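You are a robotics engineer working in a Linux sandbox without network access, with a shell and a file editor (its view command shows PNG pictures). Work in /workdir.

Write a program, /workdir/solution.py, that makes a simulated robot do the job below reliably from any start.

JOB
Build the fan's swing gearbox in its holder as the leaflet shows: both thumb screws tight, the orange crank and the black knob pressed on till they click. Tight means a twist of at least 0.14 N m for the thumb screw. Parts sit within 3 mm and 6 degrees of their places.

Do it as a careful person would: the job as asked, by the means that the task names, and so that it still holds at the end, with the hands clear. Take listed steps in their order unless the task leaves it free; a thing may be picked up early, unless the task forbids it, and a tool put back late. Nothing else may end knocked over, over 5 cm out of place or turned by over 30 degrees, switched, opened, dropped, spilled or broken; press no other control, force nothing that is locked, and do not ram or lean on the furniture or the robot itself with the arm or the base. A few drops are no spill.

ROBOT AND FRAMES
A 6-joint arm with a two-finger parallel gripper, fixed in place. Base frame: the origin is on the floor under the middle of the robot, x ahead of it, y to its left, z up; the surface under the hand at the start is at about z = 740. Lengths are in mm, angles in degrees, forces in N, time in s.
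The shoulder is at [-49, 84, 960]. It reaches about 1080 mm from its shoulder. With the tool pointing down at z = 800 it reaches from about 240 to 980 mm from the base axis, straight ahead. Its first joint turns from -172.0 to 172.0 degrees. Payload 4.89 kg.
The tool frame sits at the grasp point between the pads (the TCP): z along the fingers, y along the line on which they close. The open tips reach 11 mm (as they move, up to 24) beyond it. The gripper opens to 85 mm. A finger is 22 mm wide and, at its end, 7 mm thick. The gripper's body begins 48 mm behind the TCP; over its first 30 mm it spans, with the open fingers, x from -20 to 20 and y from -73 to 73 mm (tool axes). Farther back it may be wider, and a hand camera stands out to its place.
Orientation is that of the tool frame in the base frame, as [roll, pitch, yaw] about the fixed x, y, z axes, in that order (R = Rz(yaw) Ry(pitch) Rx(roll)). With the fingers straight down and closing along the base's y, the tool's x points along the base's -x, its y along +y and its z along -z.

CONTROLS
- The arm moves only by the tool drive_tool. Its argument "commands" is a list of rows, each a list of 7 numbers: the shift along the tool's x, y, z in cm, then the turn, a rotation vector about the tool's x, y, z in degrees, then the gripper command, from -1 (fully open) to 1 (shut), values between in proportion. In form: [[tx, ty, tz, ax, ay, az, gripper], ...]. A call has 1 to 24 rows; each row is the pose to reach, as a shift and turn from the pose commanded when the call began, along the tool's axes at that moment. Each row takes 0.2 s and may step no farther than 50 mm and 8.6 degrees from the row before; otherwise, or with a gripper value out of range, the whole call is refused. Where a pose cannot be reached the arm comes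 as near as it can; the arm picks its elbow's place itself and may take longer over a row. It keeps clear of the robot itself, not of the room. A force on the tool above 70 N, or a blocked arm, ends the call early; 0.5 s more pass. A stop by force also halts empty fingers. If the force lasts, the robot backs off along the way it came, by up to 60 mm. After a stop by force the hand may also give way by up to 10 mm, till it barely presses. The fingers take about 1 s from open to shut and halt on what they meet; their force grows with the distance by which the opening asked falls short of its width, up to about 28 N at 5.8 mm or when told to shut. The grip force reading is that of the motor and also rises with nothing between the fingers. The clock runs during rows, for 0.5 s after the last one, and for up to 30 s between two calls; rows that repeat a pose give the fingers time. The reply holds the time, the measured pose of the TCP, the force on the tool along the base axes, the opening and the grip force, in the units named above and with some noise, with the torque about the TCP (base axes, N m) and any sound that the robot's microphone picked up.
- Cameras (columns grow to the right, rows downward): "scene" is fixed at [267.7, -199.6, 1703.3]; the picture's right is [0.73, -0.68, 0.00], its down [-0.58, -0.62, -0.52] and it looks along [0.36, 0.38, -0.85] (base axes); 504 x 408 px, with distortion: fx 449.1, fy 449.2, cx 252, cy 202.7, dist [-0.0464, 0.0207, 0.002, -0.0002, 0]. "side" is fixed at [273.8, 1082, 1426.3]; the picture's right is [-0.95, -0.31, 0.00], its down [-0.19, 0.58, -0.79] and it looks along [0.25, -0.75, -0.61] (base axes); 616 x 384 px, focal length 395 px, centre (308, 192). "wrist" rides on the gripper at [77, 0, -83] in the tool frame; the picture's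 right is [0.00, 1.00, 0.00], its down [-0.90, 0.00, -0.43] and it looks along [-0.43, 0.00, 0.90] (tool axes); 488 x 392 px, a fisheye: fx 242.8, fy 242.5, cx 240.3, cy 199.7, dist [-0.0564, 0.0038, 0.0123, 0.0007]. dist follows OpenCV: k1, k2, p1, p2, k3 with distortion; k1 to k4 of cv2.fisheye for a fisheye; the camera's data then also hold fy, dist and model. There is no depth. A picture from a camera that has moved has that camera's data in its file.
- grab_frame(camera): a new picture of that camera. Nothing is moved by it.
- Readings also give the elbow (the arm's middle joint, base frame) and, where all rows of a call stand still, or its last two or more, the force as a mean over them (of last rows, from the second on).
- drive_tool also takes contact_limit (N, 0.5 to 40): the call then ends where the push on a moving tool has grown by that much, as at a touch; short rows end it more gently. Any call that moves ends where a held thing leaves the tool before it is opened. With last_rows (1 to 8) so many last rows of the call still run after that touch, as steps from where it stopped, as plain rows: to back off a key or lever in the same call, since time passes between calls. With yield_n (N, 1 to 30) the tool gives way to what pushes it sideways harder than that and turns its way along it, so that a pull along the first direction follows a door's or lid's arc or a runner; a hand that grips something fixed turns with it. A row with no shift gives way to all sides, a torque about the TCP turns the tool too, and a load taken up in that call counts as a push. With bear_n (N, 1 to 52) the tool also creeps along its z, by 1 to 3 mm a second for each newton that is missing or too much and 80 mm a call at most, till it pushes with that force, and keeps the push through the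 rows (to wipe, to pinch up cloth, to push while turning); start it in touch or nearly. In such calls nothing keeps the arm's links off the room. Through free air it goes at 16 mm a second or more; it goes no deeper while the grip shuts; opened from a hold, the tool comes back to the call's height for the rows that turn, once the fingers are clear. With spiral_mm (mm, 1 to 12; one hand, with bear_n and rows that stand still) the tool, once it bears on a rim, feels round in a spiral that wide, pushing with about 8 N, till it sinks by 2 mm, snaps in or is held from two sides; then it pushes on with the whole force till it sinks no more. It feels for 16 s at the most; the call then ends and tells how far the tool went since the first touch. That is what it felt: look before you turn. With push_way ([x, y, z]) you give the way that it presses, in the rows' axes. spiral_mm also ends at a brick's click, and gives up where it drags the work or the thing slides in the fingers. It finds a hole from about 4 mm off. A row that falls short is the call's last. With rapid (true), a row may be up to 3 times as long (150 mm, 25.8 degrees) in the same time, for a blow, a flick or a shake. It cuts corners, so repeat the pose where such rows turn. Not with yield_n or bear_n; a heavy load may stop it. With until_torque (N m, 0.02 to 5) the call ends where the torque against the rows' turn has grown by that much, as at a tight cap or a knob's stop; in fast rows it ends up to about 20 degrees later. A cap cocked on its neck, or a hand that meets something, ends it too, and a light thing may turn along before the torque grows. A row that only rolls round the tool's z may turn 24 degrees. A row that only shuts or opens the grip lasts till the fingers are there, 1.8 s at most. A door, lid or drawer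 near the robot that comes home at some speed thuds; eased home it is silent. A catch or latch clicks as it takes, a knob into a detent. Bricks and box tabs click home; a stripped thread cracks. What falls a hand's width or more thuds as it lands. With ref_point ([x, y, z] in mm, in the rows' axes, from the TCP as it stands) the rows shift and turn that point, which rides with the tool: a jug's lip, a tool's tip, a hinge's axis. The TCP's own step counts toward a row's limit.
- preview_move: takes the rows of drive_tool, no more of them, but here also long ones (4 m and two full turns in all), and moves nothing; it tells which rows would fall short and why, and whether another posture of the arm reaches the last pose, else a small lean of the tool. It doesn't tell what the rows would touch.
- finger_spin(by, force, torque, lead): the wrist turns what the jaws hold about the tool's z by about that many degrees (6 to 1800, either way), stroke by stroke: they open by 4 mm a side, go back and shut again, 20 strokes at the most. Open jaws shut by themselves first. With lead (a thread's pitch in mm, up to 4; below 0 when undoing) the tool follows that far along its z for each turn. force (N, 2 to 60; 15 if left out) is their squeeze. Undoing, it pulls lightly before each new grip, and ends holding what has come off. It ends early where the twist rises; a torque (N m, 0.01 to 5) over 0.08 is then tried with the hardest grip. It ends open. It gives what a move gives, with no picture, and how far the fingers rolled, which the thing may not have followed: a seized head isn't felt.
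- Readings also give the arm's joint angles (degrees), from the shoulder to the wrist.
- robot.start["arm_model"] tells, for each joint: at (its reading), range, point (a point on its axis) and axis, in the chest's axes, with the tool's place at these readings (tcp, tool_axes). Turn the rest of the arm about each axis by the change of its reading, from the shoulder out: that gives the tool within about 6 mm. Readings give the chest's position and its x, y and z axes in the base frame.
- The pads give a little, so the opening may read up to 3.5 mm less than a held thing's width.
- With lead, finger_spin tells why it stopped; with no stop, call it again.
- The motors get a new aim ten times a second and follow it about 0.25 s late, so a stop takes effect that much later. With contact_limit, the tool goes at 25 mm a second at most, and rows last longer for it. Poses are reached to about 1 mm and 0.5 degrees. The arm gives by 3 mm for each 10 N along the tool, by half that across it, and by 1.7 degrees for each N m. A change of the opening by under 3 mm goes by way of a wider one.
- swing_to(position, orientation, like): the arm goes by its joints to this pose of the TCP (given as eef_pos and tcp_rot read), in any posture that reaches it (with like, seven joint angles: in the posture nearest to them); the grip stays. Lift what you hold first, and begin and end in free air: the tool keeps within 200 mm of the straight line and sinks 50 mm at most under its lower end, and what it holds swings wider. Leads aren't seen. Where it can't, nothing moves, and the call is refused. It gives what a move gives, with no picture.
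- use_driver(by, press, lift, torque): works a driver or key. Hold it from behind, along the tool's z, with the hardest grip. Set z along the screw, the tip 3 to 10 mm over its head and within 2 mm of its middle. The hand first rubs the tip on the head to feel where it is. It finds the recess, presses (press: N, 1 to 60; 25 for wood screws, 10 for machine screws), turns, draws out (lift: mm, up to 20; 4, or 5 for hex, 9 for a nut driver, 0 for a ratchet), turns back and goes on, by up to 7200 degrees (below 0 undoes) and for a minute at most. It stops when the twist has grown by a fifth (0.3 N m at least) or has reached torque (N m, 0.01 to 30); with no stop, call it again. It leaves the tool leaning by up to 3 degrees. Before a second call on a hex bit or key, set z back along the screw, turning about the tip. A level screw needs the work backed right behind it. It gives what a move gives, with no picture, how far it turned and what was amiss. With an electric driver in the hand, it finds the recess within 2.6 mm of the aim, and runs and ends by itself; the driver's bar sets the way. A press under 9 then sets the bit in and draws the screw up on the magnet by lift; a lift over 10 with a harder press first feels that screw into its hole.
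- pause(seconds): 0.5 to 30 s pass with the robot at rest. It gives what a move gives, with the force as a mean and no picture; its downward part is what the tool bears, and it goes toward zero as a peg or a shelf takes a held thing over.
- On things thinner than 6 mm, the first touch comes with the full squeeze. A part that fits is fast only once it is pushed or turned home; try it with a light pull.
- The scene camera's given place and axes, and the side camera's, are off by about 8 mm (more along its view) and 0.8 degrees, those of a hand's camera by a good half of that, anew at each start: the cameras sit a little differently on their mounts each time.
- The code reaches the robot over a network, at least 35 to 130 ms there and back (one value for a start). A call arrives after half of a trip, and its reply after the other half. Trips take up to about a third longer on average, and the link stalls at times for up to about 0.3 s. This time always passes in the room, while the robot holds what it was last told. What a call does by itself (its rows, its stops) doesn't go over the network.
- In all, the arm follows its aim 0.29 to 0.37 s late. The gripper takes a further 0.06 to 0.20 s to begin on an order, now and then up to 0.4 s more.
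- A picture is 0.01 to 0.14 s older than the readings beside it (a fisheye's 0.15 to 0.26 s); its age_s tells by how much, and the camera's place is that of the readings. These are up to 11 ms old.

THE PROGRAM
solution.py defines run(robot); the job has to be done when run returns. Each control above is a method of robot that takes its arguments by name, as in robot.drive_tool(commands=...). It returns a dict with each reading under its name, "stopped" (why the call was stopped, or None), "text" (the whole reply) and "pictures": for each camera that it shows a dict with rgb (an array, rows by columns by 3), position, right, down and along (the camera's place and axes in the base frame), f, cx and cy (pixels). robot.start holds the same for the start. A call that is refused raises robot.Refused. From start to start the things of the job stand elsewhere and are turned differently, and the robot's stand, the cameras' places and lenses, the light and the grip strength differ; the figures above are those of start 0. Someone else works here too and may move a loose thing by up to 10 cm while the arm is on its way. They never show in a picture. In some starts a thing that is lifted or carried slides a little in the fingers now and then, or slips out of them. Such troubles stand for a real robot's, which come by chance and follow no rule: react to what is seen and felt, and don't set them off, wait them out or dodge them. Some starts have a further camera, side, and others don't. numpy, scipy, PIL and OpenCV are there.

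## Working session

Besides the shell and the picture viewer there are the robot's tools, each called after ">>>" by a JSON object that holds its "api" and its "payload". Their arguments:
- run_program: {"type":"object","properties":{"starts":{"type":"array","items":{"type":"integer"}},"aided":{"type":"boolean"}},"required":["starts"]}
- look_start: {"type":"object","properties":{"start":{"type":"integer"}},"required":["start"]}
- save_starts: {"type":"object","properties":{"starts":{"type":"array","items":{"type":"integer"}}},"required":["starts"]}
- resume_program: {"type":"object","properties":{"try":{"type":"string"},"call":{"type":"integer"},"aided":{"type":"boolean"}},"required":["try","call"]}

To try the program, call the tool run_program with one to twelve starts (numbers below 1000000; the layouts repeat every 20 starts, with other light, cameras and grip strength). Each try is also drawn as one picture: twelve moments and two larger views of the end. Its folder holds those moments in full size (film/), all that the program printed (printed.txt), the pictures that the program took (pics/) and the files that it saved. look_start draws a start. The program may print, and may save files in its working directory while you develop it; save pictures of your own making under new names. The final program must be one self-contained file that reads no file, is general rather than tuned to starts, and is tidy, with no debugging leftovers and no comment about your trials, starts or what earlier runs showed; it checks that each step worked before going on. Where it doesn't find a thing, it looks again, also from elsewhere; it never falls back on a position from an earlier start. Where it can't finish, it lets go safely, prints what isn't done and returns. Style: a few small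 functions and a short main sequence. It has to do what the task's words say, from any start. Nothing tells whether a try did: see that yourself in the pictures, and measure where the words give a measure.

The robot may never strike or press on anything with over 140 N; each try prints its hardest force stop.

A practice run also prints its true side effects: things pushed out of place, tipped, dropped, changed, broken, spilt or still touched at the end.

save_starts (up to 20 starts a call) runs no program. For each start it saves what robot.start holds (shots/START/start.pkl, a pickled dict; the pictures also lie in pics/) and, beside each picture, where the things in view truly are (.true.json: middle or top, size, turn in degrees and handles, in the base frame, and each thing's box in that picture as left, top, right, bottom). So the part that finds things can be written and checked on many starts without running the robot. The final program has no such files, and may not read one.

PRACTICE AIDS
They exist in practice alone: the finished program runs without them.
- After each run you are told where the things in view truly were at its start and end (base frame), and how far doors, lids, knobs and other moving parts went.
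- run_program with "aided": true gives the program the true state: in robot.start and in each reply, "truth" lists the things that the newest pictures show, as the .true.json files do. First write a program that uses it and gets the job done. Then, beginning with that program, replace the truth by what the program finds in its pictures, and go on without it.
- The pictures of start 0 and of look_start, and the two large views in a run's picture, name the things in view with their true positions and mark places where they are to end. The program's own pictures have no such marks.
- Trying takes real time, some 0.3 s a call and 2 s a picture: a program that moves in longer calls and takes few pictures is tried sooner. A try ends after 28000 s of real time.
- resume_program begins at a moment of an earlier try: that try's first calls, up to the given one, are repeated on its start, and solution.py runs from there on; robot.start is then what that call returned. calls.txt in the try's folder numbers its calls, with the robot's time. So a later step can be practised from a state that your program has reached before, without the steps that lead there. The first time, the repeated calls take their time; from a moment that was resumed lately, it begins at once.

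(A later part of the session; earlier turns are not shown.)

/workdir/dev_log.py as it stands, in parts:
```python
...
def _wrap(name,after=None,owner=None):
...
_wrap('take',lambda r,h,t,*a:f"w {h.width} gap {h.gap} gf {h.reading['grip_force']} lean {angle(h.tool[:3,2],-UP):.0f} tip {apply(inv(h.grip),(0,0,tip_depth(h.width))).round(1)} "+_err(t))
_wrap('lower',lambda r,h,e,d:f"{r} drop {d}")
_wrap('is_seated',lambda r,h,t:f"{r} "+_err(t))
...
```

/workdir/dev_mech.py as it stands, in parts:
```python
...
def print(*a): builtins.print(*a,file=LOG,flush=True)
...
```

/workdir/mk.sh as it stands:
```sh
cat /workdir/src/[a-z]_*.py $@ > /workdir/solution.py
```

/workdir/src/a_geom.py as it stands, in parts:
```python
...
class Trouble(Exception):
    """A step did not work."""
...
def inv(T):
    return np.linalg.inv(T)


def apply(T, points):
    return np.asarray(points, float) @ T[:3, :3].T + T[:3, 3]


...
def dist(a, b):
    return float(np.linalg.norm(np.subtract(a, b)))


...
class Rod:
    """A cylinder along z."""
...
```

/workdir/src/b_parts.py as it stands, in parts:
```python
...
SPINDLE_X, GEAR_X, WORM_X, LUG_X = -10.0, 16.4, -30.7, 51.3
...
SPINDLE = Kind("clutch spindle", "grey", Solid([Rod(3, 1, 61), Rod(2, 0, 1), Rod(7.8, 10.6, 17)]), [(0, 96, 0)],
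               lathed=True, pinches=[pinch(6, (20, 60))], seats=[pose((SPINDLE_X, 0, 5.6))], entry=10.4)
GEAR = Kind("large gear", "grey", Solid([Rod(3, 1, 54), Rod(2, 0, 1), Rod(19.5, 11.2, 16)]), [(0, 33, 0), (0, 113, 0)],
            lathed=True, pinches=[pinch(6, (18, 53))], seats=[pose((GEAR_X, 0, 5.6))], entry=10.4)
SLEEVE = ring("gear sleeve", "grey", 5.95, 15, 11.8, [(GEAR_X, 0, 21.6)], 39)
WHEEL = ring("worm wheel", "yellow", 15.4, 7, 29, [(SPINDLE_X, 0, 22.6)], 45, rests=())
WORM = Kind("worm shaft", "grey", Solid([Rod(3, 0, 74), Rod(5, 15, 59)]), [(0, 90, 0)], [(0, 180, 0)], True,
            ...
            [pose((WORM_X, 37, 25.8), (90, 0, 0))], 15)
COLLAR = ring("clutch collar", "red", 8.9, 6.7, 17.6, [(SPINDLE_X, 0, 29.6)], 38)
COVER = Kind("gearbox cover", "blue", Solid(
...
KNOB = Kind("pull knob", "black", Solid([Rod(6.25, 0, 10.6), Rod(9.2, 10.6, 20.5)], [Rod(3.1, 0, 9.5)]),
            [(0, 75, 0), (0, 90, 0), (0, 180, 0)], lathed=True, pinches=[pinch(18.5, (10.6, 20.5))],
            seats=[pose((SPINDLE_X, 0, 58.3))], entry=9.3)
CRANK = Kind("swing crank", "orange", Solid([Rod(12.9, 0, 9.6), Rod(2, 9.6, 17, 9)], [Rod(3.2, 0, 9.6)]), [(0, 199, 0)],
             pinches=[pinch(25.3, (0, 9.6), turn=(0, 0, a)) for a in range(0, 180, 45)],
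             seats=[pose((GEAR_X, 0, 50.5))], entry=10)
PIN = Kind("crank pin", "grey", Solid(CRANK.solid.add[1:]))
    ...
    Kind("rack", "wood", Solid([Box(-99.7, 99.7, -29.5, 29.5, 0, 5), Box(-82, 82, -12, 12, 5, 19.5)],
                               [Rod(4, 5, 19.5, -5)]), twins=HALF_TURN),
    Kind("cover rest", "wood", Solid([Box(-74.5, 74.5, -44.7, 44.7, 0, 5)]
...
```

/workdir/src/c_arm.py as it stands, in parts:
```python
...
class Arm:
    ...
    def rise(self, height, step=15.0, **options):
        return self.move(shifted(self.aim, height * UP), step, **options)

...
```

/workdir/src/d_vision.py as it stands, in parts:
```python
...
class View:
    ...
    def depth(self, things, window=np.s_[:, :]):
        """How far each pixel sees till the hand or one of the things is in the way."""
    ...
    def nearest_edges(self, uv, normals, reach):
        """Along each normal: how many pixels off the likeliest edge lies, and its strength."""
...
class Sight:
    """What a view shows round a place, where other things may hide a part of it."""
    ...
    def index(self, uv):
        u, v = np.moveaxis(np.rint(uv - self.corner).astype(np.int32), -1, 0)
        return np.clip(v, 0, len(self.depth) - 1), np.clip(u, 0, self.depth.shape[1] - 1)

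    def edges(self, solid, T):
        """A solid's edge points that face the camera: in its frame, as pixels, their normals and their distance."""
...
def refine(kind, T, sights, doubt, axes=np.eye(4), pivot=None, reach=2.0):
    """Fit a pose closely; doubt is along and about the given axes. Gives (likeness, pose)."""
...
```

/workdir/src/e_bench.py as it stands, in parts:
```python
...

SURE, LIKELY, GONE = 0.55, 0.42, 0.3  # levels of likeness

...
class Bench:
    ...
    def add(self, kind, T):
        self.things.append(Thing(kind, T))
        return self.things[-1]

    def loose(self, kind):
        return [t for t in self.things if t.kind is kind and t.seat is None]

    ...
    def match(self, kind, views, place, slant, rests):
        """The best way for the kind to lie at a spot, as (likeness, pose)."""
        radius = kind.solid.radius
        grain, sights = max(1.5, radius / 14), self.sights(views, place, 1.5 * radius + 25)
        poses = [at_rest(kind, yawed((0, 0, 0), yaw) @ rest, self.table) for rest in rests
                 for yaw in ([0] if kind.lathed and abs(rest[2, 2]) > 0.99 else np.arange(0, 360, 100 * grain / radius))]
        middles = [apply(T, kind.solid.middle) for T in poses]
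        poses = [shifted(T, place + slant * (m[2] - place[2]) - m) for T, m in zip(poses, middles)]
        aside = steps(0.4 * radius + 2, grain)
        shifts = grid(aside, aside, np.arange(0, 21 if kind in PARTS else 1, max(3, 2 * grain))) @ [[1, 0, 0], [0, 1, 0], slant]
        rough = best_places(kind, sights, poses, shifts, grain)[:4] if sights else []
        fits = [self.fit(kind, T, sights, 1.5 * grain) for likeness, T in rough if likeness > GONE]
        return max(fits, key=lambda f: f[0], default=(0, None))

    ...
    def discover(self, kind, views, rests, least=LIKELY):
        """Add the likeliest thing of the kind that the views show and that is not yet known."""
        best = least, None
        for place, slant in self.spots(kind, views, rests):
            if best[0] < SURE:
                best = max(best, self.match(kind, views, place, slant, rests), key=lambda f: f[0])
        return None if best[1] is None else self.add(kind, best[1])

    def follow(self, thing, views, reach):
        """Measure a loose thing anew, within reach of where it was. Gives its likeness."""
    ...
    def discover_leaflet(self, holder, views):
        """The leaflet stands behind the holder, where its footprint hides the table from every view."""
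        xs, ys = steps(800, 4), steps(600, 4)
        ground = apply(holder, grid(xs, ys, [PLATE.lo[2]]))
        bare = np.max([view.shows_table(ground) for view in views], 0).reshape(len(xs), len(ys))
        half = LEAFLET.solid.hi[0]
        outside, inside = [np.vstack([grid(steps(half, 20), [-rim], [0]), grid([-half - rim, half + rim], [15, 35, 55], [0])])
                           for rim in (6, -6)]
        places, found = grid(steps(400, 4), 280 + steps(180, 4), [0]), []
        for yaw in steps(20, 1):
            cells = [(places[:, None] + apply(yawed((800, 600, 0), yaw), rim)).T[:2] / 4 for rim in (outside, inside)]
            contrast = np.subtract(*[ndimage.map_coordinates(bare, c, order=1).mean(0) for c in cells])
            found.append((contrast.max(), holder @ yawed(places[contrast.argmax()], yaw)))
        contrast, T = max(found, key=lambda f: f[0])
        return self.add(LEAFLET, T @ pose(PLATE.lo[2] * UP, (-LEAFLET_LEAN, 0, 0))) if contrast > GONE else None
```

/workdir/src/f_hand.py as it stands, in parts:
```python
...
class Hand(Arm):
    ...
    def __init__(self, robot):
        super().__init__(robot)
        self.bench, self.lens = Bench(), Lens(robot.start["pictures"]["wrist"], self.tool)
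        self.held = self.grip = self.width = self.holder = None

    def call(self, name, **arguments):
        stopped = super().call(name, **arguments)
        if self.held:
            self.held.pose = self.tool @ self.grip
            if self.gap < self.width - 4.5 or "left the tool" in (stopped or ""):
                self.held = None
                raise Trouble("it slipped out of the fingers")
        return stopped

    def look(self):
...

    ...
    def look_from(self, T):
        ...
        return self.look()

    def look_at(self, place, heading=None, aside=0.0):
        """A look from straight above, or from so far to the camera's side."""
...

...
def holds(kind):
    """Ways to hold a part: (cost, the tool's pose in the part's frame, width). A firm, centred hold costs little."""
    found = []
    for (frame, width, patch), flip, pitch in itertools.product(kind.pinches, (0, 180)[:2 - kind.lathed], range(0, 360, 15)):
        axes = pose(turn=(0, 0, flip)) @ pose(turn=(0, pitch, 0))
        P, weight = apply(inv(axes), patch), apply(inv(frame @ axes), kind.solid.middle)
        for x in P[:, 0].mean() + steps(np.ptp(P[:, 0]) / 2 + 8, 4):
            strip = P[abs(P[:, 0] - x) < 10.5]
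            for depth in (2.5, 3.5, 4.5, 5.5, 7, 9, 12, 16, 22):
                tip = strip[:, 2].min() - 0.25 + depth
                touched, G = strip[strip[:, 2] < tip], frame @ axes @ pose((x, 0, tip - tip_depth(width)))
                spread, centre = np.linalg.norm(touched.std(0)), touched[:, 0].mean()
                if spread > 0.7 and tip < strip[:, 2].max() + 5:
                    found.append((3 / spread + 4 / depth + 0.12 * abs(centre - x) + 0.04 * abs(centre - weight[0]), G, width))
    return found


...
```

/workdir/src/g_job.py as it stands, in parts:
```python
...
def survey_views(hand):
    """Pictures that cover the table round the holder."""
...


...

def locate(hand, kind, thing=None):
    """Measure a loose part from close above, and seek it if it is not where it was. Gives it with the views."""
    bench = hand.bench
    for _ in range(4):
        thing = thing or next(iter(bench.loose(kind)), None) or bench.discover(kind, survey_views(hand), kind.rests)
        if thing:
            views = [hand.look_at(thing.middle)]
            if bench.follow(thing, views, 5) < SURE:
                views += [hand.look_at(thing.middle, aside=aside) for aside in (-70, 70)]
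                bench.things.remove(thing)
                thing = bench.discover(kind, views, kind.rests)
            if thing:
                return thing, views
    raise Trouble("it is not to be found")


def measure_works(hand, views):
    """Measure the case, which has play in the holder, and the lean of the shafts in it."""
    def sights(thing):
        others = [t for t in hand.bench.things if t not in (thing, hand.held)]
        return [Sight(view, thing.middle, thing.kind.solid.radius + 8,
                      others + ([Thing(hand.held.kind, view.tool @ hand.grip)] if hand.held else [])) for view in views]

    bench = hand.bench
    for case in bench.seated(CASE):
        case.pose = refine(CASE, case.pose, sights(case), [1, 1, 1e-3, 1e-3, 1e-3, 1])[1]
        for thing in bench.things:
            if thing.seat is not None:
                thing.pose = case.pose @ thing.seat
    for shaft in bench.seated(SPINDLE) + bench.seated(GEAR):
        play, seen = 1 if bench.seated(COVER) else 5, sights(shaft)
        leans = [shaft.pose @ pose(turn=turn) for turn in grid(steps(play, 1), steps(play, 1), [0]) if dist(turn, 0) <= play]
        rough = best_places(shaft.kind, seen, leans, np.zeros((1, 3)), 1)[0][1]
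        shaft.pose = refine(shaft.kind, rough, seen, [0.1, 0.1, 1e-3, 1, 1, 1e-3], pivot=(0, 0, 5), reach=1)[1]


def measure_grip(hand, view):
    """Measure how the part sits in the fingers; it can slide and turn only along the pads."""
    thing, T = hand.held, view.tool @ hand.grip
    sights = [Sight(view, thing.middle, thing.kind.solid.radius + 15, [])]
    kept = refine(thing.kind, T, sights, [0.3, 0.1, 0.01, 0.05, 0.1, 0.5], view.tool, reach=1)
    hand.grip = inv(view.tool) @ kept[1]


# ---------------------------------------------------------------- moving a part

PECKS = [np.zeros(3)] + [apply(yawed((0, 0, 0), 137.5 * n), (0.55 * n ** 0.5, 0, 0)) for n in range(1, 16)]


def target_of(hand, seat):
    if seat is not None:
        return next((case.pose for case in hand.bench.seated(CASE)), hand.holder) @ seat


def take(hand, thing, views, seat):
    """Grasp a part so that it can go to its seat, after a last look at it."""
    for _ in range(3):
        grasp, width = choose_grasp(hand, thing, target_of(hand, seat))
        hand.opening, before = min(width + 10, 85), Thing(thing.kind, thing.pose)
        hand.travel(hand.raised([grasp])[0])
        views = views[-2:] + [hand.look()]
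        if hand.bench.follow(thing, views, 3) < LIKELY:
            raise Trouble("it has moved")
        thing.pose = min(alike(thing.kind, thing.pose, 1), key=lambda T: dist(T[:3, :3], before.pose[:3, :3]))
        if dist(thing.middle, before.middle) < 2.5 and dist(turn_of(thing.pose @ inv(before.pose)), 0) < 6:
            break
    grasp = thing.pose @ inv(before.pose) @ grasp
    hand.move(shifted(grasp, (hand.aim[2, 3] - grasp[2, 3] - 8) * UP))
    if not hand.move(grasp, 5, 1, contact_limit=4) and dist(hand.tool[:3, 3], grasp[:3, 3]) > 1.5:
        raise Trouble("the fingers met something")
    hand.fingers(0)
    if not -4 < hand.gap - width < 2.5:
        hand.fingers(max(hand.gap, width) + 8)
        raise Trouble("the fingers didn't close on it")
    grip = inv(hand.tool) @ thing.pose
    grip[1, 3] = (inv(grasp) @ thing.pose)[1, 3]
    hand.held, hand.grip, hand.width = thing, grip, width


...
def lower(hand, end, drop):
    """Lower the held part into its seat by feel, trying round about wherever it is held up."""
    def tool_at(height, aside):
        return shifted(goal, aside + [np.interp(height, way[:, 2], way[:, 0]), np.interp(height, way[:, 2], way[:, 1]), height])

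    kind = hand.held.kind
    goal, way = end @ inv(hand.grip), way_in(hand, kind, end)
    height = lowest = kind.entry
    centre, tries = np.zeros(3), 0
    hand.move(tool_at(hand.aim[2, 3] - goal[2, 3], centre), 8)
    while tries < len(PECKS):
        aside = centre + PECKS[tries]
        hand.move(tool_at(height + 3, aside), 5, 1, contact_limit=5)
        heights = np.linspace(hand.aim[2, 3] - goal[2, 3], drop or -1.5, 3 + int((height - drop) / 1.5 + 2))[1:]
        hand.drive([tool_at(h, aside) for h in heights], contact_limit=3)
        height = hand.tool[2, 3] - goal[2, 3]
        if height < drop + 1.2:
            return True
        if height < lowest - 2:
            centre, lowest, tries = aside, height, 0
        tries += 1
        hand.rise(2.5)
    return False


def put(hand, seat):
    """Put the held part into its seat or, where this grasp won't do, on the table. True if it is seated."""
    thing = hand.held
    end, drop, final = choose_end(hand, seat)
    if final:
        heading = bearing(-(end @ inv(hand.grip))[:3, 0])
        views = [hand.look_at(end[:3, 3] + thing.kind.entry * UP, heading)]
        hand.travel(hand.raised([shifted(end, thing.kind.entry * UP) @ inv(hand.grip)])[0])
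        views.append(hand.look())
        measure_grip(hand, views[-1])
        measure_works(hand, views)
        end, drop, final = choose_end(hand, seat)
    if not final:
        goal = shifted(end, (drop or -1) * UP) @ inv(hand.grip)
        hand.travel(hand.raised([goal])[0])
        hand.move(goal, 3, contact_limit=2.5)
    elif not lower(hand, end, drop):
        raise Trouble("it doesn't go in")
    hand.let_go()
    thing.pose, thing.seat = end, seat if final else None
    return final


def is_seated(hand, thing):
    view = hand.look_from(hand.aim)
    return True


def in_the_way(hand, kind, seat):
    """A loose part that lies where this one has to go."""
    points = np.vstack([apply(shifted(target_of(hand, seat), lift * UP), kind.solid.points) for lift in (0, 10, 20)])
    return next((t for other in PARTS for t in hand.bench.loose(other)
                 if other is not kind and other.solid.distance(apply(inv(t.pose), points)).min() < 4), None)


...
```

View /workdir/v/a.png

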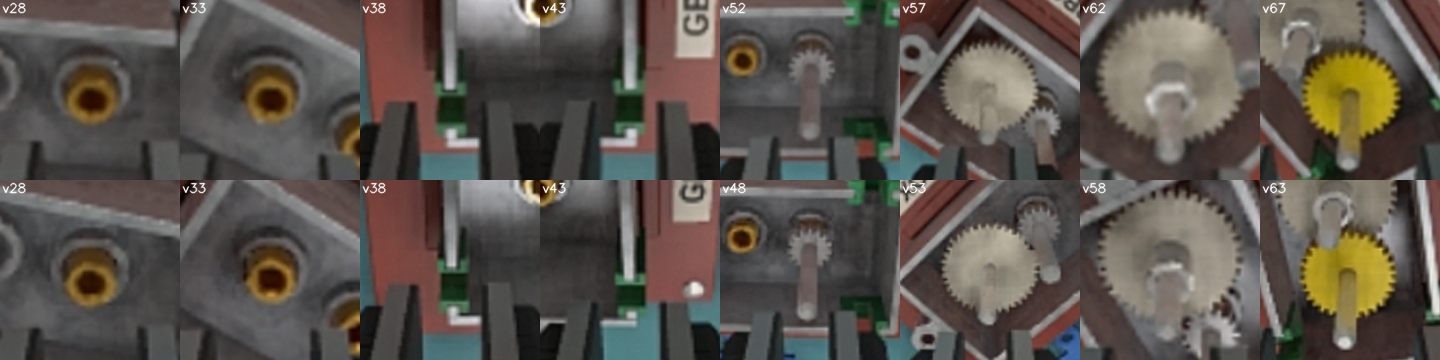

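```bash
cd /workdir && python - <<'E'
import re
def sub(f,a,b,n=1):
    s=open(f).read(); assert s.count(a)>=1,(f,a); s=s.replace(a,b) if n==0 else s.replace(a,b,n); open(f,'w').write(s)
p='src/b_parts.py'
sub(p,'(SPINDLE_X, 0, 5.6))], entry=10.4','(SPINDLE_X, 0, 6))], entry=10')
sub(p,'(GEAR_X, 0, 5.6))], entry=10.4','(GEAR_X, 0, 6))], entry=10')
sub(p,'(GEAR_X, 0, 21.6)], 39','(GEAR_X, 0, 22)], 38.5')
sub(p,'(SPINDLE_X, 0, 22.6)], 45','(SPINDLE_X, 0, 23)], 44.5')
sub(p,'(SPINDLE_X, 0, 29.6)], 38','(SPINDLE_X, 0, 30)], 37.5')
sub(p,'(GEAR_X, 0, 50.5)','(GEAR_X, 0, 50.8)')
sub(p,'[Rod(4, 5, 19.5, -5)]','[Rod(4, 9, 19.5, -5)]')
p='src/f_hand.py'
sub(p,'0.04 * abs(centre - weight[0])','0.1 * abs(centre - weight[0])')
sub(p,'''                self.held = None
                raise Trouble("it slipped''','''                self.held, self.aim = None, self.tool
                raise Trouble("it slipped''')
sub(p,'self.held = self.grip = self.width = self.holder = None','self.held = self.grip = self.width = self.as_taken = self.holder = None')
p='src/e_bench.py'
sub(p,'SURE, LIKELY, GONE = 0.55, 0.42, 0.3 ','SURE, LIKELY, FAINT, GONE = 0.55, 0.42, 0.3, 0.12 ')
sub(p,'if likeness > GONE]','if likeness > FAINT]')
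sub(p,'contrast > GONE','contrast > FAINT')
sub(p,'''        best = least, None
''','''        best = 0, None
''')
sub(p,'return None if best[1] is None else self.add(kind, best[1])','return self.add(kind, best[1]) if best[0] > least else None')
p='src/g_job.py'
s=open(p).read()
a=s.index('def locate'); b=s.index('def measure_works')
s=s[:a]+'''def locate(hand, kind, thing=None):
    """Measure a loose part from close above, and seek it if it is not where it was. Gives it with the views."""
    bench = hand.bench
    for _ in range(5):
        thing = thing or next(iter(bench.loose(kind)), None) or bench.discover(kind, survey_views(hand), kind.rests)
        if thing:
            place = thing.middle
            views = [hand.look_at(place, aside=aside) for aside in (-45, 45)]
            likeness = bench.follow(thing, views, 5)
            bench.things.remove(thing)
            better = bench.discover(kind, views, kind.rests, max(likeness + 0.05, LIKELY))
            thing = better or (bench.add(kind, thing.pose) if likeness > LIKELY else None)
            if thing and dist(thing.middle, place) < 25:
                return thing, views
    raise Trouble("it is not to be found")


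'''+s[b:]
a=s.index('def measure_grip'); b=s.index('# ---------------------------------------------------------------- moving a part')
s=s[:a]+'''def measure_grip(hand, view):
    """Measure how the part sits between the pads."""
    thing, T = hand.held, view.tool @ hand.grip
    sights = [Sight(view, thing.middle, thing.kind.solid.radius + 15, [])]
    hand.grip = inv(view.tool) @ refine(thing.kind, T, sights, [0.3, 0.1, 0.01, 0.05, 0.1, 0.5], view.tool, reach=1)[1]


def steadiness(hand, view):
    """The share of the held part's edges that lie in the picture as they did when it was taken."""
    solid, T = hand.held.kind.solid, view.tool @ hand.grip
    sight = Sight(view, apply(T, solid.middle), solid.radius + 15, [])
    _, uv, normals, far = sight.edges(solid, T)
    (then, strength), (now, _) = [v.nearest_edges(uv, normals, 4) for v in (hand.as_taken, view)]
    weight = (sight.depth[sight.index(uv)] > far) * normals[:, 1] ** 2 * np.clip(strength - 2, 1e-3, 10) + 1e-9
    return np.average(abs(now - then) < 0.8, weights=weight)


'''+s[b:]
s=s.replace('''    hand.held, hand.grip, hand.width = thing, grip, width
''','''    hand.held, hand.grip, hand.width, hand.as_taken = thing, grip, width, hand.look()
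''')
s=s.replace("drop or -1.5, 3 + int((height - drop) / 1.5 + 2))[1:]","drop or -4, 7 + int((height - drop) / 1.5))[1:]")
s=s.replace('''        if height < drop + 1.2:
            return True
''','''        if height < drop + min(1.5 + 0.5 * tries, 3.5):
            return height > drop - 3.3
''')
s=s.replace('''def put(hand, seat):''','''def press_till_click(hand):
    for force in (5, 5, 5):
        if "snap" not in hand.heard:
            hand.rise(-4, 1, contact_limit=force)
    return "snap" in hand.heard


def put(hand, seat):''')
s=s.replace('''        measure_grip(hand, views[-1])
''','''        steady = [steadiness(hand, view) for view in views]
        hand.heard = ""
        measure_grip(hand, views[-1])
''')
s=s.replace('''        raise Trouble("it doesn't go in")
''','''        raise Trouble("it doesn't go in")
    elif thing.kind in (KNOB, CRANK) and not press_till_click(hand):
        print(f"The {thing.kind.name} is down in its place, but no click was heard.")
''')
a=s.index('def is_seated'); b=s.index('def in_the_way')
s=s[:a]+'''def seen_in_place(hand, thing, view):
    sights = [Sight(view, thing.middle, thing.kind.solid.radius + 10, [t for t in hand.bench.things if t is not thing])]
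    return refine(thing.kind, thing.pose, sights, [0.4, 0.4, 0.05, 0.5, 0.5, 0.5], reach=1.5)[0]


def is_seated(hand, thing):
    """Look whether a part has stayed in its seat; if not, it counts as loose again."""
    looks = (lambda: hand.look_from(hand.aim), lambda: hand.look_at(thing.middle))
    if all(seen_in_place(hand, thing, look()) < GONE for look in looks):
        thing.seat = None
    return thing.seat is not None


'''+s[b:]
open(p,'w').write(s)
p='dev_log.py'
sub(p,"_wrap('lower'","_wrap('steadiness',lambda r,h,v:f'{r:.2f}'); _wrap('seen_in_place',lambda r,h,t,v:f'{r:.2f}')\n_wrap('lower'")
E
sh mk.sh dev_log.py; python -c "import solution"
```

```text
(no output)
```

>>> {"api": "run_program", "payload": {"starts": [21,23,24,25,28,29], "aided": true}}

```text
start 21: the program ran to its end; ended at 1556 s after 782 calls; force stops 0; side effects: none; picture: runs/016_start21/film.png
truly, at the start (base frame, mm): gear case middle [24.0, 570.0, 759.0], turned -66.0 degrees; brass bush middle [367.0, 787.0, 746.0], turned -17.0 degrees; brass bush middle [6.0, 887.0, 746.0], turned -71.0 degrees; worm saddle middle [282.0, 903.0, 750.0], turned 105.0 degrees; worm saddle middle [128.0, 747.0, 750.0], turned -56.0 degrees; large gear middle [380.0, 421.0, 767.0], turned 64.0 degrees; clutch spindle middle [474.0, 587.0, 780.0], turned -45.0 degrees; worm wheel middle [233.0, 560.0, 743.0], turned -66.0 degrees; clutch collar middle [426.0, 380.0, 743.0], turned 64.0 degrees; gear sleeve middle [462.0, 471.0, 747.0], turned -55.0 degrees; worm shaft middle [49.0, 955.0, 756.0], turned -45.0 degrees; gearbox cover middle [213.0, 859.0, 756.0], turned 143.0 degrees; thumb screw middle [348.0, 656.0, 755.0], turned 104.0 degrees; thumb screw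 middle [342.0, 491.0, 755.0], turned -23.0 degrees; pull knob middle [370.0, 735.0, 751.0], turned -70.0 degrees; swing crank middle [262.0, 388.0, 749.0], turned -89.0 degrees
truly, at the end (base frame, mm): gear case middle [257.0, 681.0, 769.0], turned -45.0 degrees; brass bush middle [247.0, 687.0, 760.0], turned -16.0 degrees; brass bush middle [266.0, 668.0, 760.0], turned -25.0 degrees; worm saddle middle [214.0, 682.0, 778.0], turned 135.0 degrees; worm saddle middle [251.0, 720.0, 778.0], turned -45.0 degrees; large gear middle [266.0, 668.0, 783.0], turned 67.0 degrees; clutch spindle middle [247.0, 687.0, 787.0], turned -62.0 degrees; worm wheel middle [248.0, 687.0, 776.0], turned -15.0 degrees; clutch collar middle [248.0, 687.0, 783.0], turned 27.0 degrees; gear sleeve middle [266.0, 668.0, 779.0], turned -117.0 degrees; worm shaft middle [233.0, 701.0, 776.0], turned -45.0 degrees; gearbox cover middle [254.0, 680.0, 794.0], turned -45.0 degrees; thumb screw middle [291.0, 643.0, 794.0], turned 62.0 degrees; thumb screw middle [218.0, 715.0, 794.0], turned -70.0 degrees; pull knob middle [247.0, 687.0, 819.0], turned -77.0 degrees; swing crank middle [295.0, 437.0, 749.0], turned -74.0 degrees
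The brass bush: it doesn't go in.
The brass bush: it doesn't go in.
The clutch spindle: it slipped out of the fingers.
The clutch spindle: the way is not free.
The gear sleeve: it slipped out of the fingers.
The worm shaft: the fingers didn't close on it.
The swing crank: it has moved.
Not done: the swing crank could not be fitted.

start 23: the program ran to its end; ended at 987 s after 446 calls; force stops 0; side effects: none; picture: runs/016_start23/film.png
truly, at the start (base frame, mm): gear case middle [195.0, 564.0, 759.0], turned -111.0 degrees; brass bush middle [253.0, 633.0, 746.0], turned -112.0 degrees; brass bush middle [174.0, 791.0, 746.0], turned 99.0 degrees; worm saddle middle [113.0, 815.0, 750.0], turned 25.0 degrees; worm saddle middle [88.0, 772.0, 750.0], turned -114.0 degrees; large gear middle [323.0, 707.0, 777.0], turned 56.0 degrees; clutch spindle middle [580.0, 551.0, 780.0], turned -45.0 degrees; worm wheel middle [450.0, 734.0, 743.0], turned -19.0 degrees; clutch collar middle [284.0, 716.0, 743.0], turned -144.0 degrees; gear sleeve middle [389.0, 516.0, 747.0], turned -23.0 degrees; worm shaft middle [155.0, 920.0, 756.0], turned -45.0 degrees; gearbox cover middle [385.0, 781.0, 746.0], turned -134.0 degrees; thumb screw middle [473.0, 549.0, 755.0], turned -171.0 degrees; thumb screw middle [528.0, 671.0, 755.0], turned 168.0 degrees; pull knob middle [450.0, 462.0, 751.0], turned 87.0 degrees; swing crank middle [383.0, 445.0, 749.0], turned 97.0 degrees
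truly, at the end (base frame, mm): gear case middle [363.0, 646.0, 769.0], turned -45.0 degrees; brass bush middle [372.0, 632.0, 760.0], turned -81.0 degrees; brass bush middle [354.0, 651.0, 760.0], turned 93.0 degrees; worm saddle middle [357.0, 684.0, 778.0], turned 135.0 degrees; worm saddle middle [320.0, 646.0, 778.0], turned -45.0 degrees; large gear middle [373.0, 632.0, 783.0], turned 56.0 degrees; clutch spindle middle [354.0, 651.0, 787.0], turned -45.0 degrees; worm wheel middle [354.0, 651.0, 776.0], turned 20.0 degrees; clutch collar middle [354.0, 650.0, 783.0], turned -151.0 degrees; gear sleeve middle [373.0, 632.0, 779.0], turned 27.0 degrees; worm shaft middle [338.0, 664.0, 776.0], turned -45.0 degrees; gearbox cover middle [360.0, 644.0, 794.0], turned -45.0 degrees; thumb screw middle [397.0, 608.0, 794.0], turned 148.0 degrees; thumb screw middle [325.0, 679.0, 794.0], turned 127.0 degrees; pull knob middle [354.0, 651.0, 819.0], turned 87.0 degrees; swing crank middle [372.0, 632.0, 809.0], turned -44.0 degrees
The worm shaft: it has moved.

start 24: the program ran to its end; ended at 2279 s after 1153 calls; force stops 0; side effects: none; picture: runs/016_start24/film.png
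truly, at the start (base frame, mm): gear case middle [242.0, 718.0, 759.0], turned -160.0 degrees; brass bush middle [88.0, 893.0, 746.0], turned 171.0 degrees; brass bush middle [158.0, 891.0, 746.0], turned 138.0 degrees; worm saddle middle [387.0, 559.0, 750.0], turned 115.0 degrees; worm saddle middle [184.0, 797.0, 750.0], turned -100.0 degrees; large gear middle [604.0, 472.0, 767.0], turned 95.0 degrees; clutch spindle middle [651.0, 622.0, 780.0], turned -45.0 degrees; worm wheel middle [578.0, 797.0, 743.0], turned 52.0 degrees; clutch collar middle [817.0, 632.0, 743.0], turned 12.0 degrees; gear sleeve middle [574.0, 402.0, 747.0], turned 85.0 degrees; worm shaft middle [226.0, 990.0, 756.0], turned -45.0 degrees; gearbox cover middle [362.0, 819.0, 752.0], turned 99.0 degrees; thumb screw middle [455.0, 624.0, 755.0], turned 23.0 degrees; thumb screw middle [591.0, 642.0, 760.0], turned -145.0 degrees; pull knob middle [551.0, 603.0, 751.0], turned -150.0 degrees; swing crank middle [557.0, 545.0, 749.0], turned -81.0 degrees
truly, at the end (base frame, mm): gear case middle [433.0, 716.0, 769.0], turned -45.0 degrees; brass bush middle [424.0, 721.0, 760.0], turned 164.0 degrees; brass bush middle [443.0, 703.0, 760.0], turned 159.0 degrees; worm saddle middle [391.0, 717.0, 778.0], turned 135.0 degrees; worm saddle middle [429.0, 754.0, 778.0], turned -45.0 degrees; large gear middle [442.0, 703.0, 783.0], turned 108.0 degrees; clutch spindle middle [423.0, 721.0, 787.0], turned -44.0 degrees; worm wheel middle [423.0, 721.0, 776.0], turned 83.0 degrees; clutch collar middle [834.0, 582.0, 743.0], turned 2.0 degrees; gear sleeve middle [442.0, 703.0, 779.0], turned 55.0 degrees; worm shaft middle [410.0, 735.0, 776.0], turned -45.0 degrees; gearbox cover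 middle [362.0, 819.0, 752.0], turned 99.0 degrees; thumb screw middle [455.0, 624.0, 755.0], turned 23.0 degrees; thumb screw middle [591.0, 642.0, 760.0], turned -145.0 degrees; pull knob middle [551.0, 603.0, 751.0], turned -150.0 degrees; swing crank middle [557.0, 545.0, 749.0], turned -81.0 degrees
The clutch collar: the fingers didn't close on it.
The clutch collar: it is not to be found.
The clutch collar: it is not to be found.
The clutch collar: it is not to be found.
The clutch collar: it is not to be found.
The clutch collar: it is not to be found.
The clutch collar: it is not to be found.
The clutch collar: it is not to be found.
The clutch collar: it is not to be found.
The clutch collar: it is not to be found.
Not done: the clutch collar could not be fitted.

start 25: the program ran to its end; ended at 1287 s after 596 calls; force stops 0; side effects: none; picture: runs/016_start25/film.png
truly, at the start (base frame, mm): gear case middle [171.0, 556.0, 759.0], turned 42.0 degrees; brass bush middle [499.0, 547.0, 746.0], turned -82.0 degrees; brass bush middle [431.0, 573.0, 746.0], turned -32.0 degrees; worm saddle middle [249.0, 608.0, 750.0], turned 4.0 degrees; worm saddle middle [95.0, 863.0, 750.0], turned 96.0 degrees; large gear middle [204.0, 664.0, 767.0], turned -122.0 degrees; clutch spindle middle [580.0, 551.0, 780.0], turned -45.0 degrees; worm wheel middle [446.0, 532.0, 743.0], turned 52.0 degrees; clutch collar middle [722.0, 496.0, 743.0], turned -97.0 degrees; gear sleeve middle [512.0, 364.0, 747.0], turned -91.0 degrees; worm shaft middle [155.0, 920.0, 756.0], turned -45.0 degrees; gearbox cover middle [1.0, 599.0, 746.0], turned -40.0 degrees; thumb screw middle [671.0, 538.0, 755.0], turned 59.0 degrees; thumb screw middle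 [333.0, 391.0, 755.0], turned 87.0 degrees; pull knob middle [390.0, 800.0, 751.0], turned 108.0 degrees; swing crank middle [436.0, 753.0, 749.0], turned -146.0 degrees
truly, at the end (base frame, mm): gear case middle [363.0, 646.0, 769.0], turned -45.0 degrees; brass bush middle [373.0, 632.0, 760.0], turned -122.0 degrees; brass bush middle [354.0, 651.0, 760.0], turned -33.0 degrees; worm saddle middle [321.0, 646.0, 778.0], turned 135.0 degrees; worm saddle middle [358.0, 684.0, 778.0], turned 135.0 degrees; large gear middle [373.0, 632.0, 783.0], turned -92.0 degrees; clutch spindle middle [354.0, 651.0, 787.0], turned -46.0 degrees; worm wheel middle [354.0, 651.0, 776.0], turned 9.0 degrees; clutch collar middle [354.0, 651.0, 783.0], turned -129.0 degrees; gear sleeve middle [373.0, 632.0, 779.0], turned -137.0 degrees; worm shaft middle [340.0, 664.0, 776.0], turned -45.0 degrees; gearbox cover middle [361.0, 644.0, 794.0], turned -45.0 degrees; thumb screw middle [325.0, 679.0, 794.0], turned 139.0 degrees; thumb screw middle [397.0, 608.0, 794.0], turned 50.0 degrees; pull knob middle [354.0, 651.0, 819.0], turned 105.0 degrees; swing crank middle [461.0, 518.0, 749.0], turned -161.0 degrees
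The worm shaft: it has moved.
Not done: the swing crank could not be fitted.

start 28: the program ran to its end; ended at 973 s after 454 calls; force stops 0; side effects: none; picture: runs/016_start28/film.png
truly, at the start (base frame, mm): gear case middle [143.0, 591.0, 759.0], turned 9.0 degrees; brass bush middle [184.0, 687.0, 746.0], turned 116.0 degrees; brass bush middle [492.0, 513.0, 746.0], turned -166.0 degrees; worm saddle middle [128.0, 727.0, 750.0], turned -57.0 degrees; worm saddle middle [356.0, 865.0, 750.0], turned 106.0 degrees; large gear middle [506.0, 343.0, 767.0], turned -87.0 degrees; clutch spindle middle [580.0, 481.0, 780.0], turned -45.0 degrees; worm wheel middle [277.0, 295.0, 743.0], turned 32.0 degrees; clutch collar middle [242.0, 642.0, 743.0], turned 54.0 degrees; gear sleeve middle [298.0, 511.0, 747.0], turned -67.0 degrees; worm shaft middle [155.0, 849.0, 756.0], turned -45.0 degrees; gearbox cover middle [407.0, 662.0, 752.0], turned 93.0 degrees; thumb screw middle [570.0, 531.0, 760.0], turned 120.0 degrees; thumb screw middle [504.0, 442.0, 755.0], turned 22.0 degrees; pull knob middle [446.0, 750.0, 751.0], turned -50.0 degrees; swing crank middle [423.0, 406.0, 749.0], turned 110.0 degrees
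truly, at the end (base frame, mm): gear case middle [363.0, 575.0, 769.0], turned -45.0 degrees; worm saddle middle [320.0, 576.0, 778.0], turned 135.0 degrees; large gear middle [373.0, 562.0, 783.0], turned -110.0 degrees; worm wheel middle [354.0, 580.0, 776.0], turned -1.0 degrees; worm shaft middle [339.0, 595.0, 776.0], turned -46.0 degrees; gearbox cover middle [361.0, 573.0, 794.0], turned -45.0 degrees; thumb screw middle [397.0, 537.0, 794.0], turned 73.0 degrees; thumb screw middle [325.0, 609.0, 794.0], turned -20.0 degrees; pull knob middle [354.0, 580.0, 819.0], turned -46.0 degrees; swing crank middle [373.0, 562.0, 809.0], turned -45.0 degrees; leaflet middle [596.0, 821.0, 873.0], turned -41.0 degrees

start 29: the program ran to its end; ended at 1264 s after 605 calls; force stops 0; side effects: none; picture: runs/016_start29/film.png
truly, at the start (base frame, mm): gear case middle [607.0, 737.0, 759.0], turned 162.0 degrees; brass bush middle [871.0, 422.0, 746.0], turned 116.0 degrees; brass bush middle [625.0, 294.0, 746.0], turned 24.0 degrees; worm saddle middle [571.0, 515.0, 750.0], turned 169.0 degrees; worm saddle middle [896.0, 662.0, 750.0], turned -144.0 degrees; large gear middle [662.0, 71.0, 767.0], turned 31.0 degrees; clutch spindle middle [800.0, 130.0, 780.0], turned -90.0 degrees; worm wheel middle [821.0, 301.0, 743.0], turned -166.0 degrees; clutch collar middle [732.0, 188.0, 743.0], turned -117.0 degrees; gear sleeve middle [863.0, 119.0, 747.0], turned 100.0 degrees; worm shaft middle [760.0, 691.0, 756.0], turned -90.0 degrees; gearbox cover middle [534.0, 327.0, 746.0], turned -107.0 degrees; thumb screw middle [676.0, 202.0, 755.0], turned -132.0 degrees; thumb screw middle [879.0, 154.0, 755.0], turned 8.0 degrees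; pull knob middle [607.0, 59.0, 751.0], turned 174.0 degrees; swing crank middle [500.0, 111.0, 749.0], turned 18.0 degrees
truly, at the end (base frame, mm): gear case middle [713.0, 350.0, 769.0], turned -90.0 degrees; worm saddle middle [736.0, 380.0, 778.0], turned -89.0 degrees; worm saddle middle [683.0, 380.0, 778.0], turned -90.0 degrees; large gear middle [711.0, 333.0, 783.0], turned 35.0 degrees; clutch spindle middle [711.0, 359.0, 787.0], turned -89.0 degrees; worm wheel middle [710.0, 359.0, 776.0], turned -119.0 degrees; worm shaft middle [709.0, 380.0, 776.0], turned -90.0 degrees; gearbox cover middle [711.0, 349.0, 794.0], turned -90.0 degrees; thumb screw middle [710.0, 299.0, 794.0], turned -178.0 degrees; thumb screw middle [710.0, 401.0, 794.0], turned -25.0 degrees; pull knob middle [711.0, 359.0, 819.0], turned 177.0 degrees; swing crank middle [550.0, 110.0, 749.0], turned 12.0 degrees
The worm shaft: it has moved.
Not done: the swing crank could not be fitted.
```

```bash
cd /workdir; for s in 21 23 24 25 28 29; do echo "start $s"; grep -E "==|steadi|seen_in" runs/016_start$s/log.txt | sed -E 's/^\[[0-9]+ [0-9]+s\] *//; s/steadiness v[0-9]+//; s/seen_in_place v[0-9]+ /S/; s/== [a-z]+ /|/' | tr -d '\n' | tr -s ' ' | cut -c1-700; echo; done; sed -n '/== swing crank/,$p' runs/016_start25/log.txt | head -12 | cut -c1-170; sed -n '/== clutch collar/,$p' runs/016_start24/log.txt | head -14 | cut -c1-170
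```

```text
start 21
|case 0.87 0.84 S0.72 |bush 0.85 0.85 0.72 0.68 S0.63 |bush 0.64 0.76 0.77 0.86 S0.65 |saddle 0.93 0.89 S0.27 |saddle 0.95 0.94 S0.26 |spindle 0.62 0.72 S0.32 |gear 0.65 0.66 S0.54 |sleeve 0.89 0.94 S0.24 |wheel 0.56 0.64 S0.57 |shaft 0.79 0.59 S0.41 |collar 0.59 0.60 S0.61 |cover 0.76 0.78 S0.49 |screw 0.90 0.94 S0.77 |screw 0.93 0.95 S0.56 |knob 0.91 0.93 S0.48 |crank

start 23
|case 0.66 0.64 S0.67 |bush 0.79 0.76 S0.60 |bush 0.83 0.80 S0.61 |saddle 0.76 0.63 S0.26 |saddle 0.67 0.61 S0.31 |spindle 0.82 0.59 S0.30 |gear 0.37 0.27 S0.33 |sleeve 0.47 0.41 S0.21 |wheel 0.57 0.62 S0.57 |shaft 0.81 0.57 S0.36 |collar 0.85 0.78 S0.58 |cover 0.88 0.82 S0.75 |screw 0.95 0.94 S0.71 |screw 0.90 0.92 S0.74 |knob 0.91 0.94 S0.51 |crank 0.96 0.90 S0.61 

start 24
|case 0.77 0.78 S0.70 |bush 0.91 0.81 S0.65 |bush 0.70 0.69 S0.60 |saddle 0.48 0.41 S0.47 |saddle 0.61 0.76 S0.46 |spindle 0.70 0.70 S0.30 |gear 0.72 0.68 S0.50 |sleeve 0.68 0.70 S0.24 |wheel 0.73 0.76 S0.52 |shaft 0.61 0.58 S0.51 |collar

start 25
|case 0.80 0.77 S0.74 |bush 0.97 0.97 S0.65 |bush 0.68 0.71 S0.63 |saddle 0.77 0.81 S0.39 |saddle 0.73 0.69 S0.33 |spindle 0.45 0.62 S0.27 |gear 0.60 0.70 S0.34 |sleeve 0.67 0.76 S0.18 |wheel 0.68 0.69 S0.69 |shaft 0.78 0.69 S0.49 |collar 0.63 0.69 S0.62 |cover 0.91 0.88 S0.71 |screw 0.97 0.95 S0.72 |screw 0.30 0.65 S0.75 |knob 0.88 0.96 S0.50 |crank

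start 28
|case 0.81 0.84 S0.76 |bush 0.90 0.89 S0.60 |bush 0.81 0.72 S0.63 |saddle 0.98 0.89 S0.38 |saddle 0.78 0.68 S0.39 |spindle 0.84 0.63 S0.25 |gear 0.76 0.70 S0.54 |sleeve 0.71 0.64 S0.22 |wheel 0.74 0.77 S0.62 |shaft 0.49 0.31 S0.35 |collar 0.68 0.69 S0.62 |cover 0.58 0.58 S0.74 |screw 0.98 0.94 S0.60 |screw 0.96 0.96 S0.73 |knob 0.96 0.94 S0.58 |crank 0.96 0.96 S0.60 

start 29
|case 0.85 0.87 S0.65 |bush 0.75 0.62 S0.64 |bush 0.86 0.88 S0.58 |saddle 0.53 0.45 S0.30 |saddle 0.74 0.81 S0.46 |spindle 0.76 0.71 S0.32 |gear 0.66 0.74 S0.49 |sleeve 0.64 0.48 S0.19 |wheel 0.58 0.53 S0.46 |shaft 0.57 0.38 S0.49 |collar 0.66 0.63 S0.57 |cover 0.84 0.84 S0.78 |screw 0.91 0.95 S0.76 |screw 0.85 0.86 S0.64 |knob 0.92 0.98 S0.59 |crank

[461 1013s]  == swing crank
[465 1019s]   follow v135 0.77 err [-0.3  0.1 -0.6] tilt 0/0 yaw -145/-146 
[465 1019s]   discover v135 swing crank err [-0.2  0.5 -7.2] tilt 176/0 yaw 109/-146 
[467 1028s]   follow v136 0.88 err [ 0.   0.3 -7.6] tilt 177/0 yaw -102/-146 
[469 1032s]   follow v137 0.91 err [ 0.1  0.3 -7.7] tilt 178/0 yaw 119/-146 
[471 1036s]   follow v138 0.91 err [ 0.   0.2 -7.5] tilt 178/0 yaw 118/-146 
[475 1041s]  take v139 w 25.3 gap 25.9 gf 30.3 lean 2 tip [ 0.  -0.   7.3] err [ 0.   0.2 -7.5] tilt 178/0 yaw 118/-146 
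[475 1041s]   choose_end v139 drop 0.0 final False head 135 lean 19 
[477 1046s]     > drive_ at [161.55 -21.55   3.18] err [-0.1  1.9 -7. ] tilt 161/18 yaw 90/-174 F [0.1, -0.4, 1.0] gap 25.8   row 13: touch
[482 1057s]   follow v141 0.88 err [-0.2 -0.1 -7.1] tilt 177/0 yaw -125/-173 
[482 1057s]   discover v141 swing crank NONE 
[484 1063s]   follow v142 0.91 err [-0.2 -0.4 -7.2] tilt 179/0 yaw -125/-173 
[258 535s]  == clutch collar
[262 543s]   follow v95 0.76 err [0.4 0.4 0.3] tilt 0/0 
[262 543s]   discover v95 clutch collar err [0.3 0.4 0.3] tilt 0/0 
[264 548s]   follow v96 0.82 err [ 0.  -0.1  0.3] tilt 0/0 
[268 555s]   TROUBLE take the fingers didn't close on it
[272 561s]   follow v98 0.00 err [-17.   49.9   0.3] tilt 0/0 
[272 561s]   discover v98 clutch collar NONE 
[288 590s]   discover v106 clutch collar err [ 0.4 -0.2  0.3] tilt 0/0 
[292 600s]   follow v108 0.00 err [ 0.4 -0.2  0.3] tilt 0/0 
[292 600s]   discover v108 clutch collar NONE 
[308 629s]   discover v116 clutch collar err [ 0.2 -0.3  0.3] tilt 0/0 
[312 639s]   follow v118 0.00 err [ 0.2 -0.3  0.3] tilt 0/0 
[312 639s]   discover v118 clutch collar NONE 
[328 668s]   discover v126 clutch collar err [ 0.2 -0.   0.3] tilt 0/0 
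```

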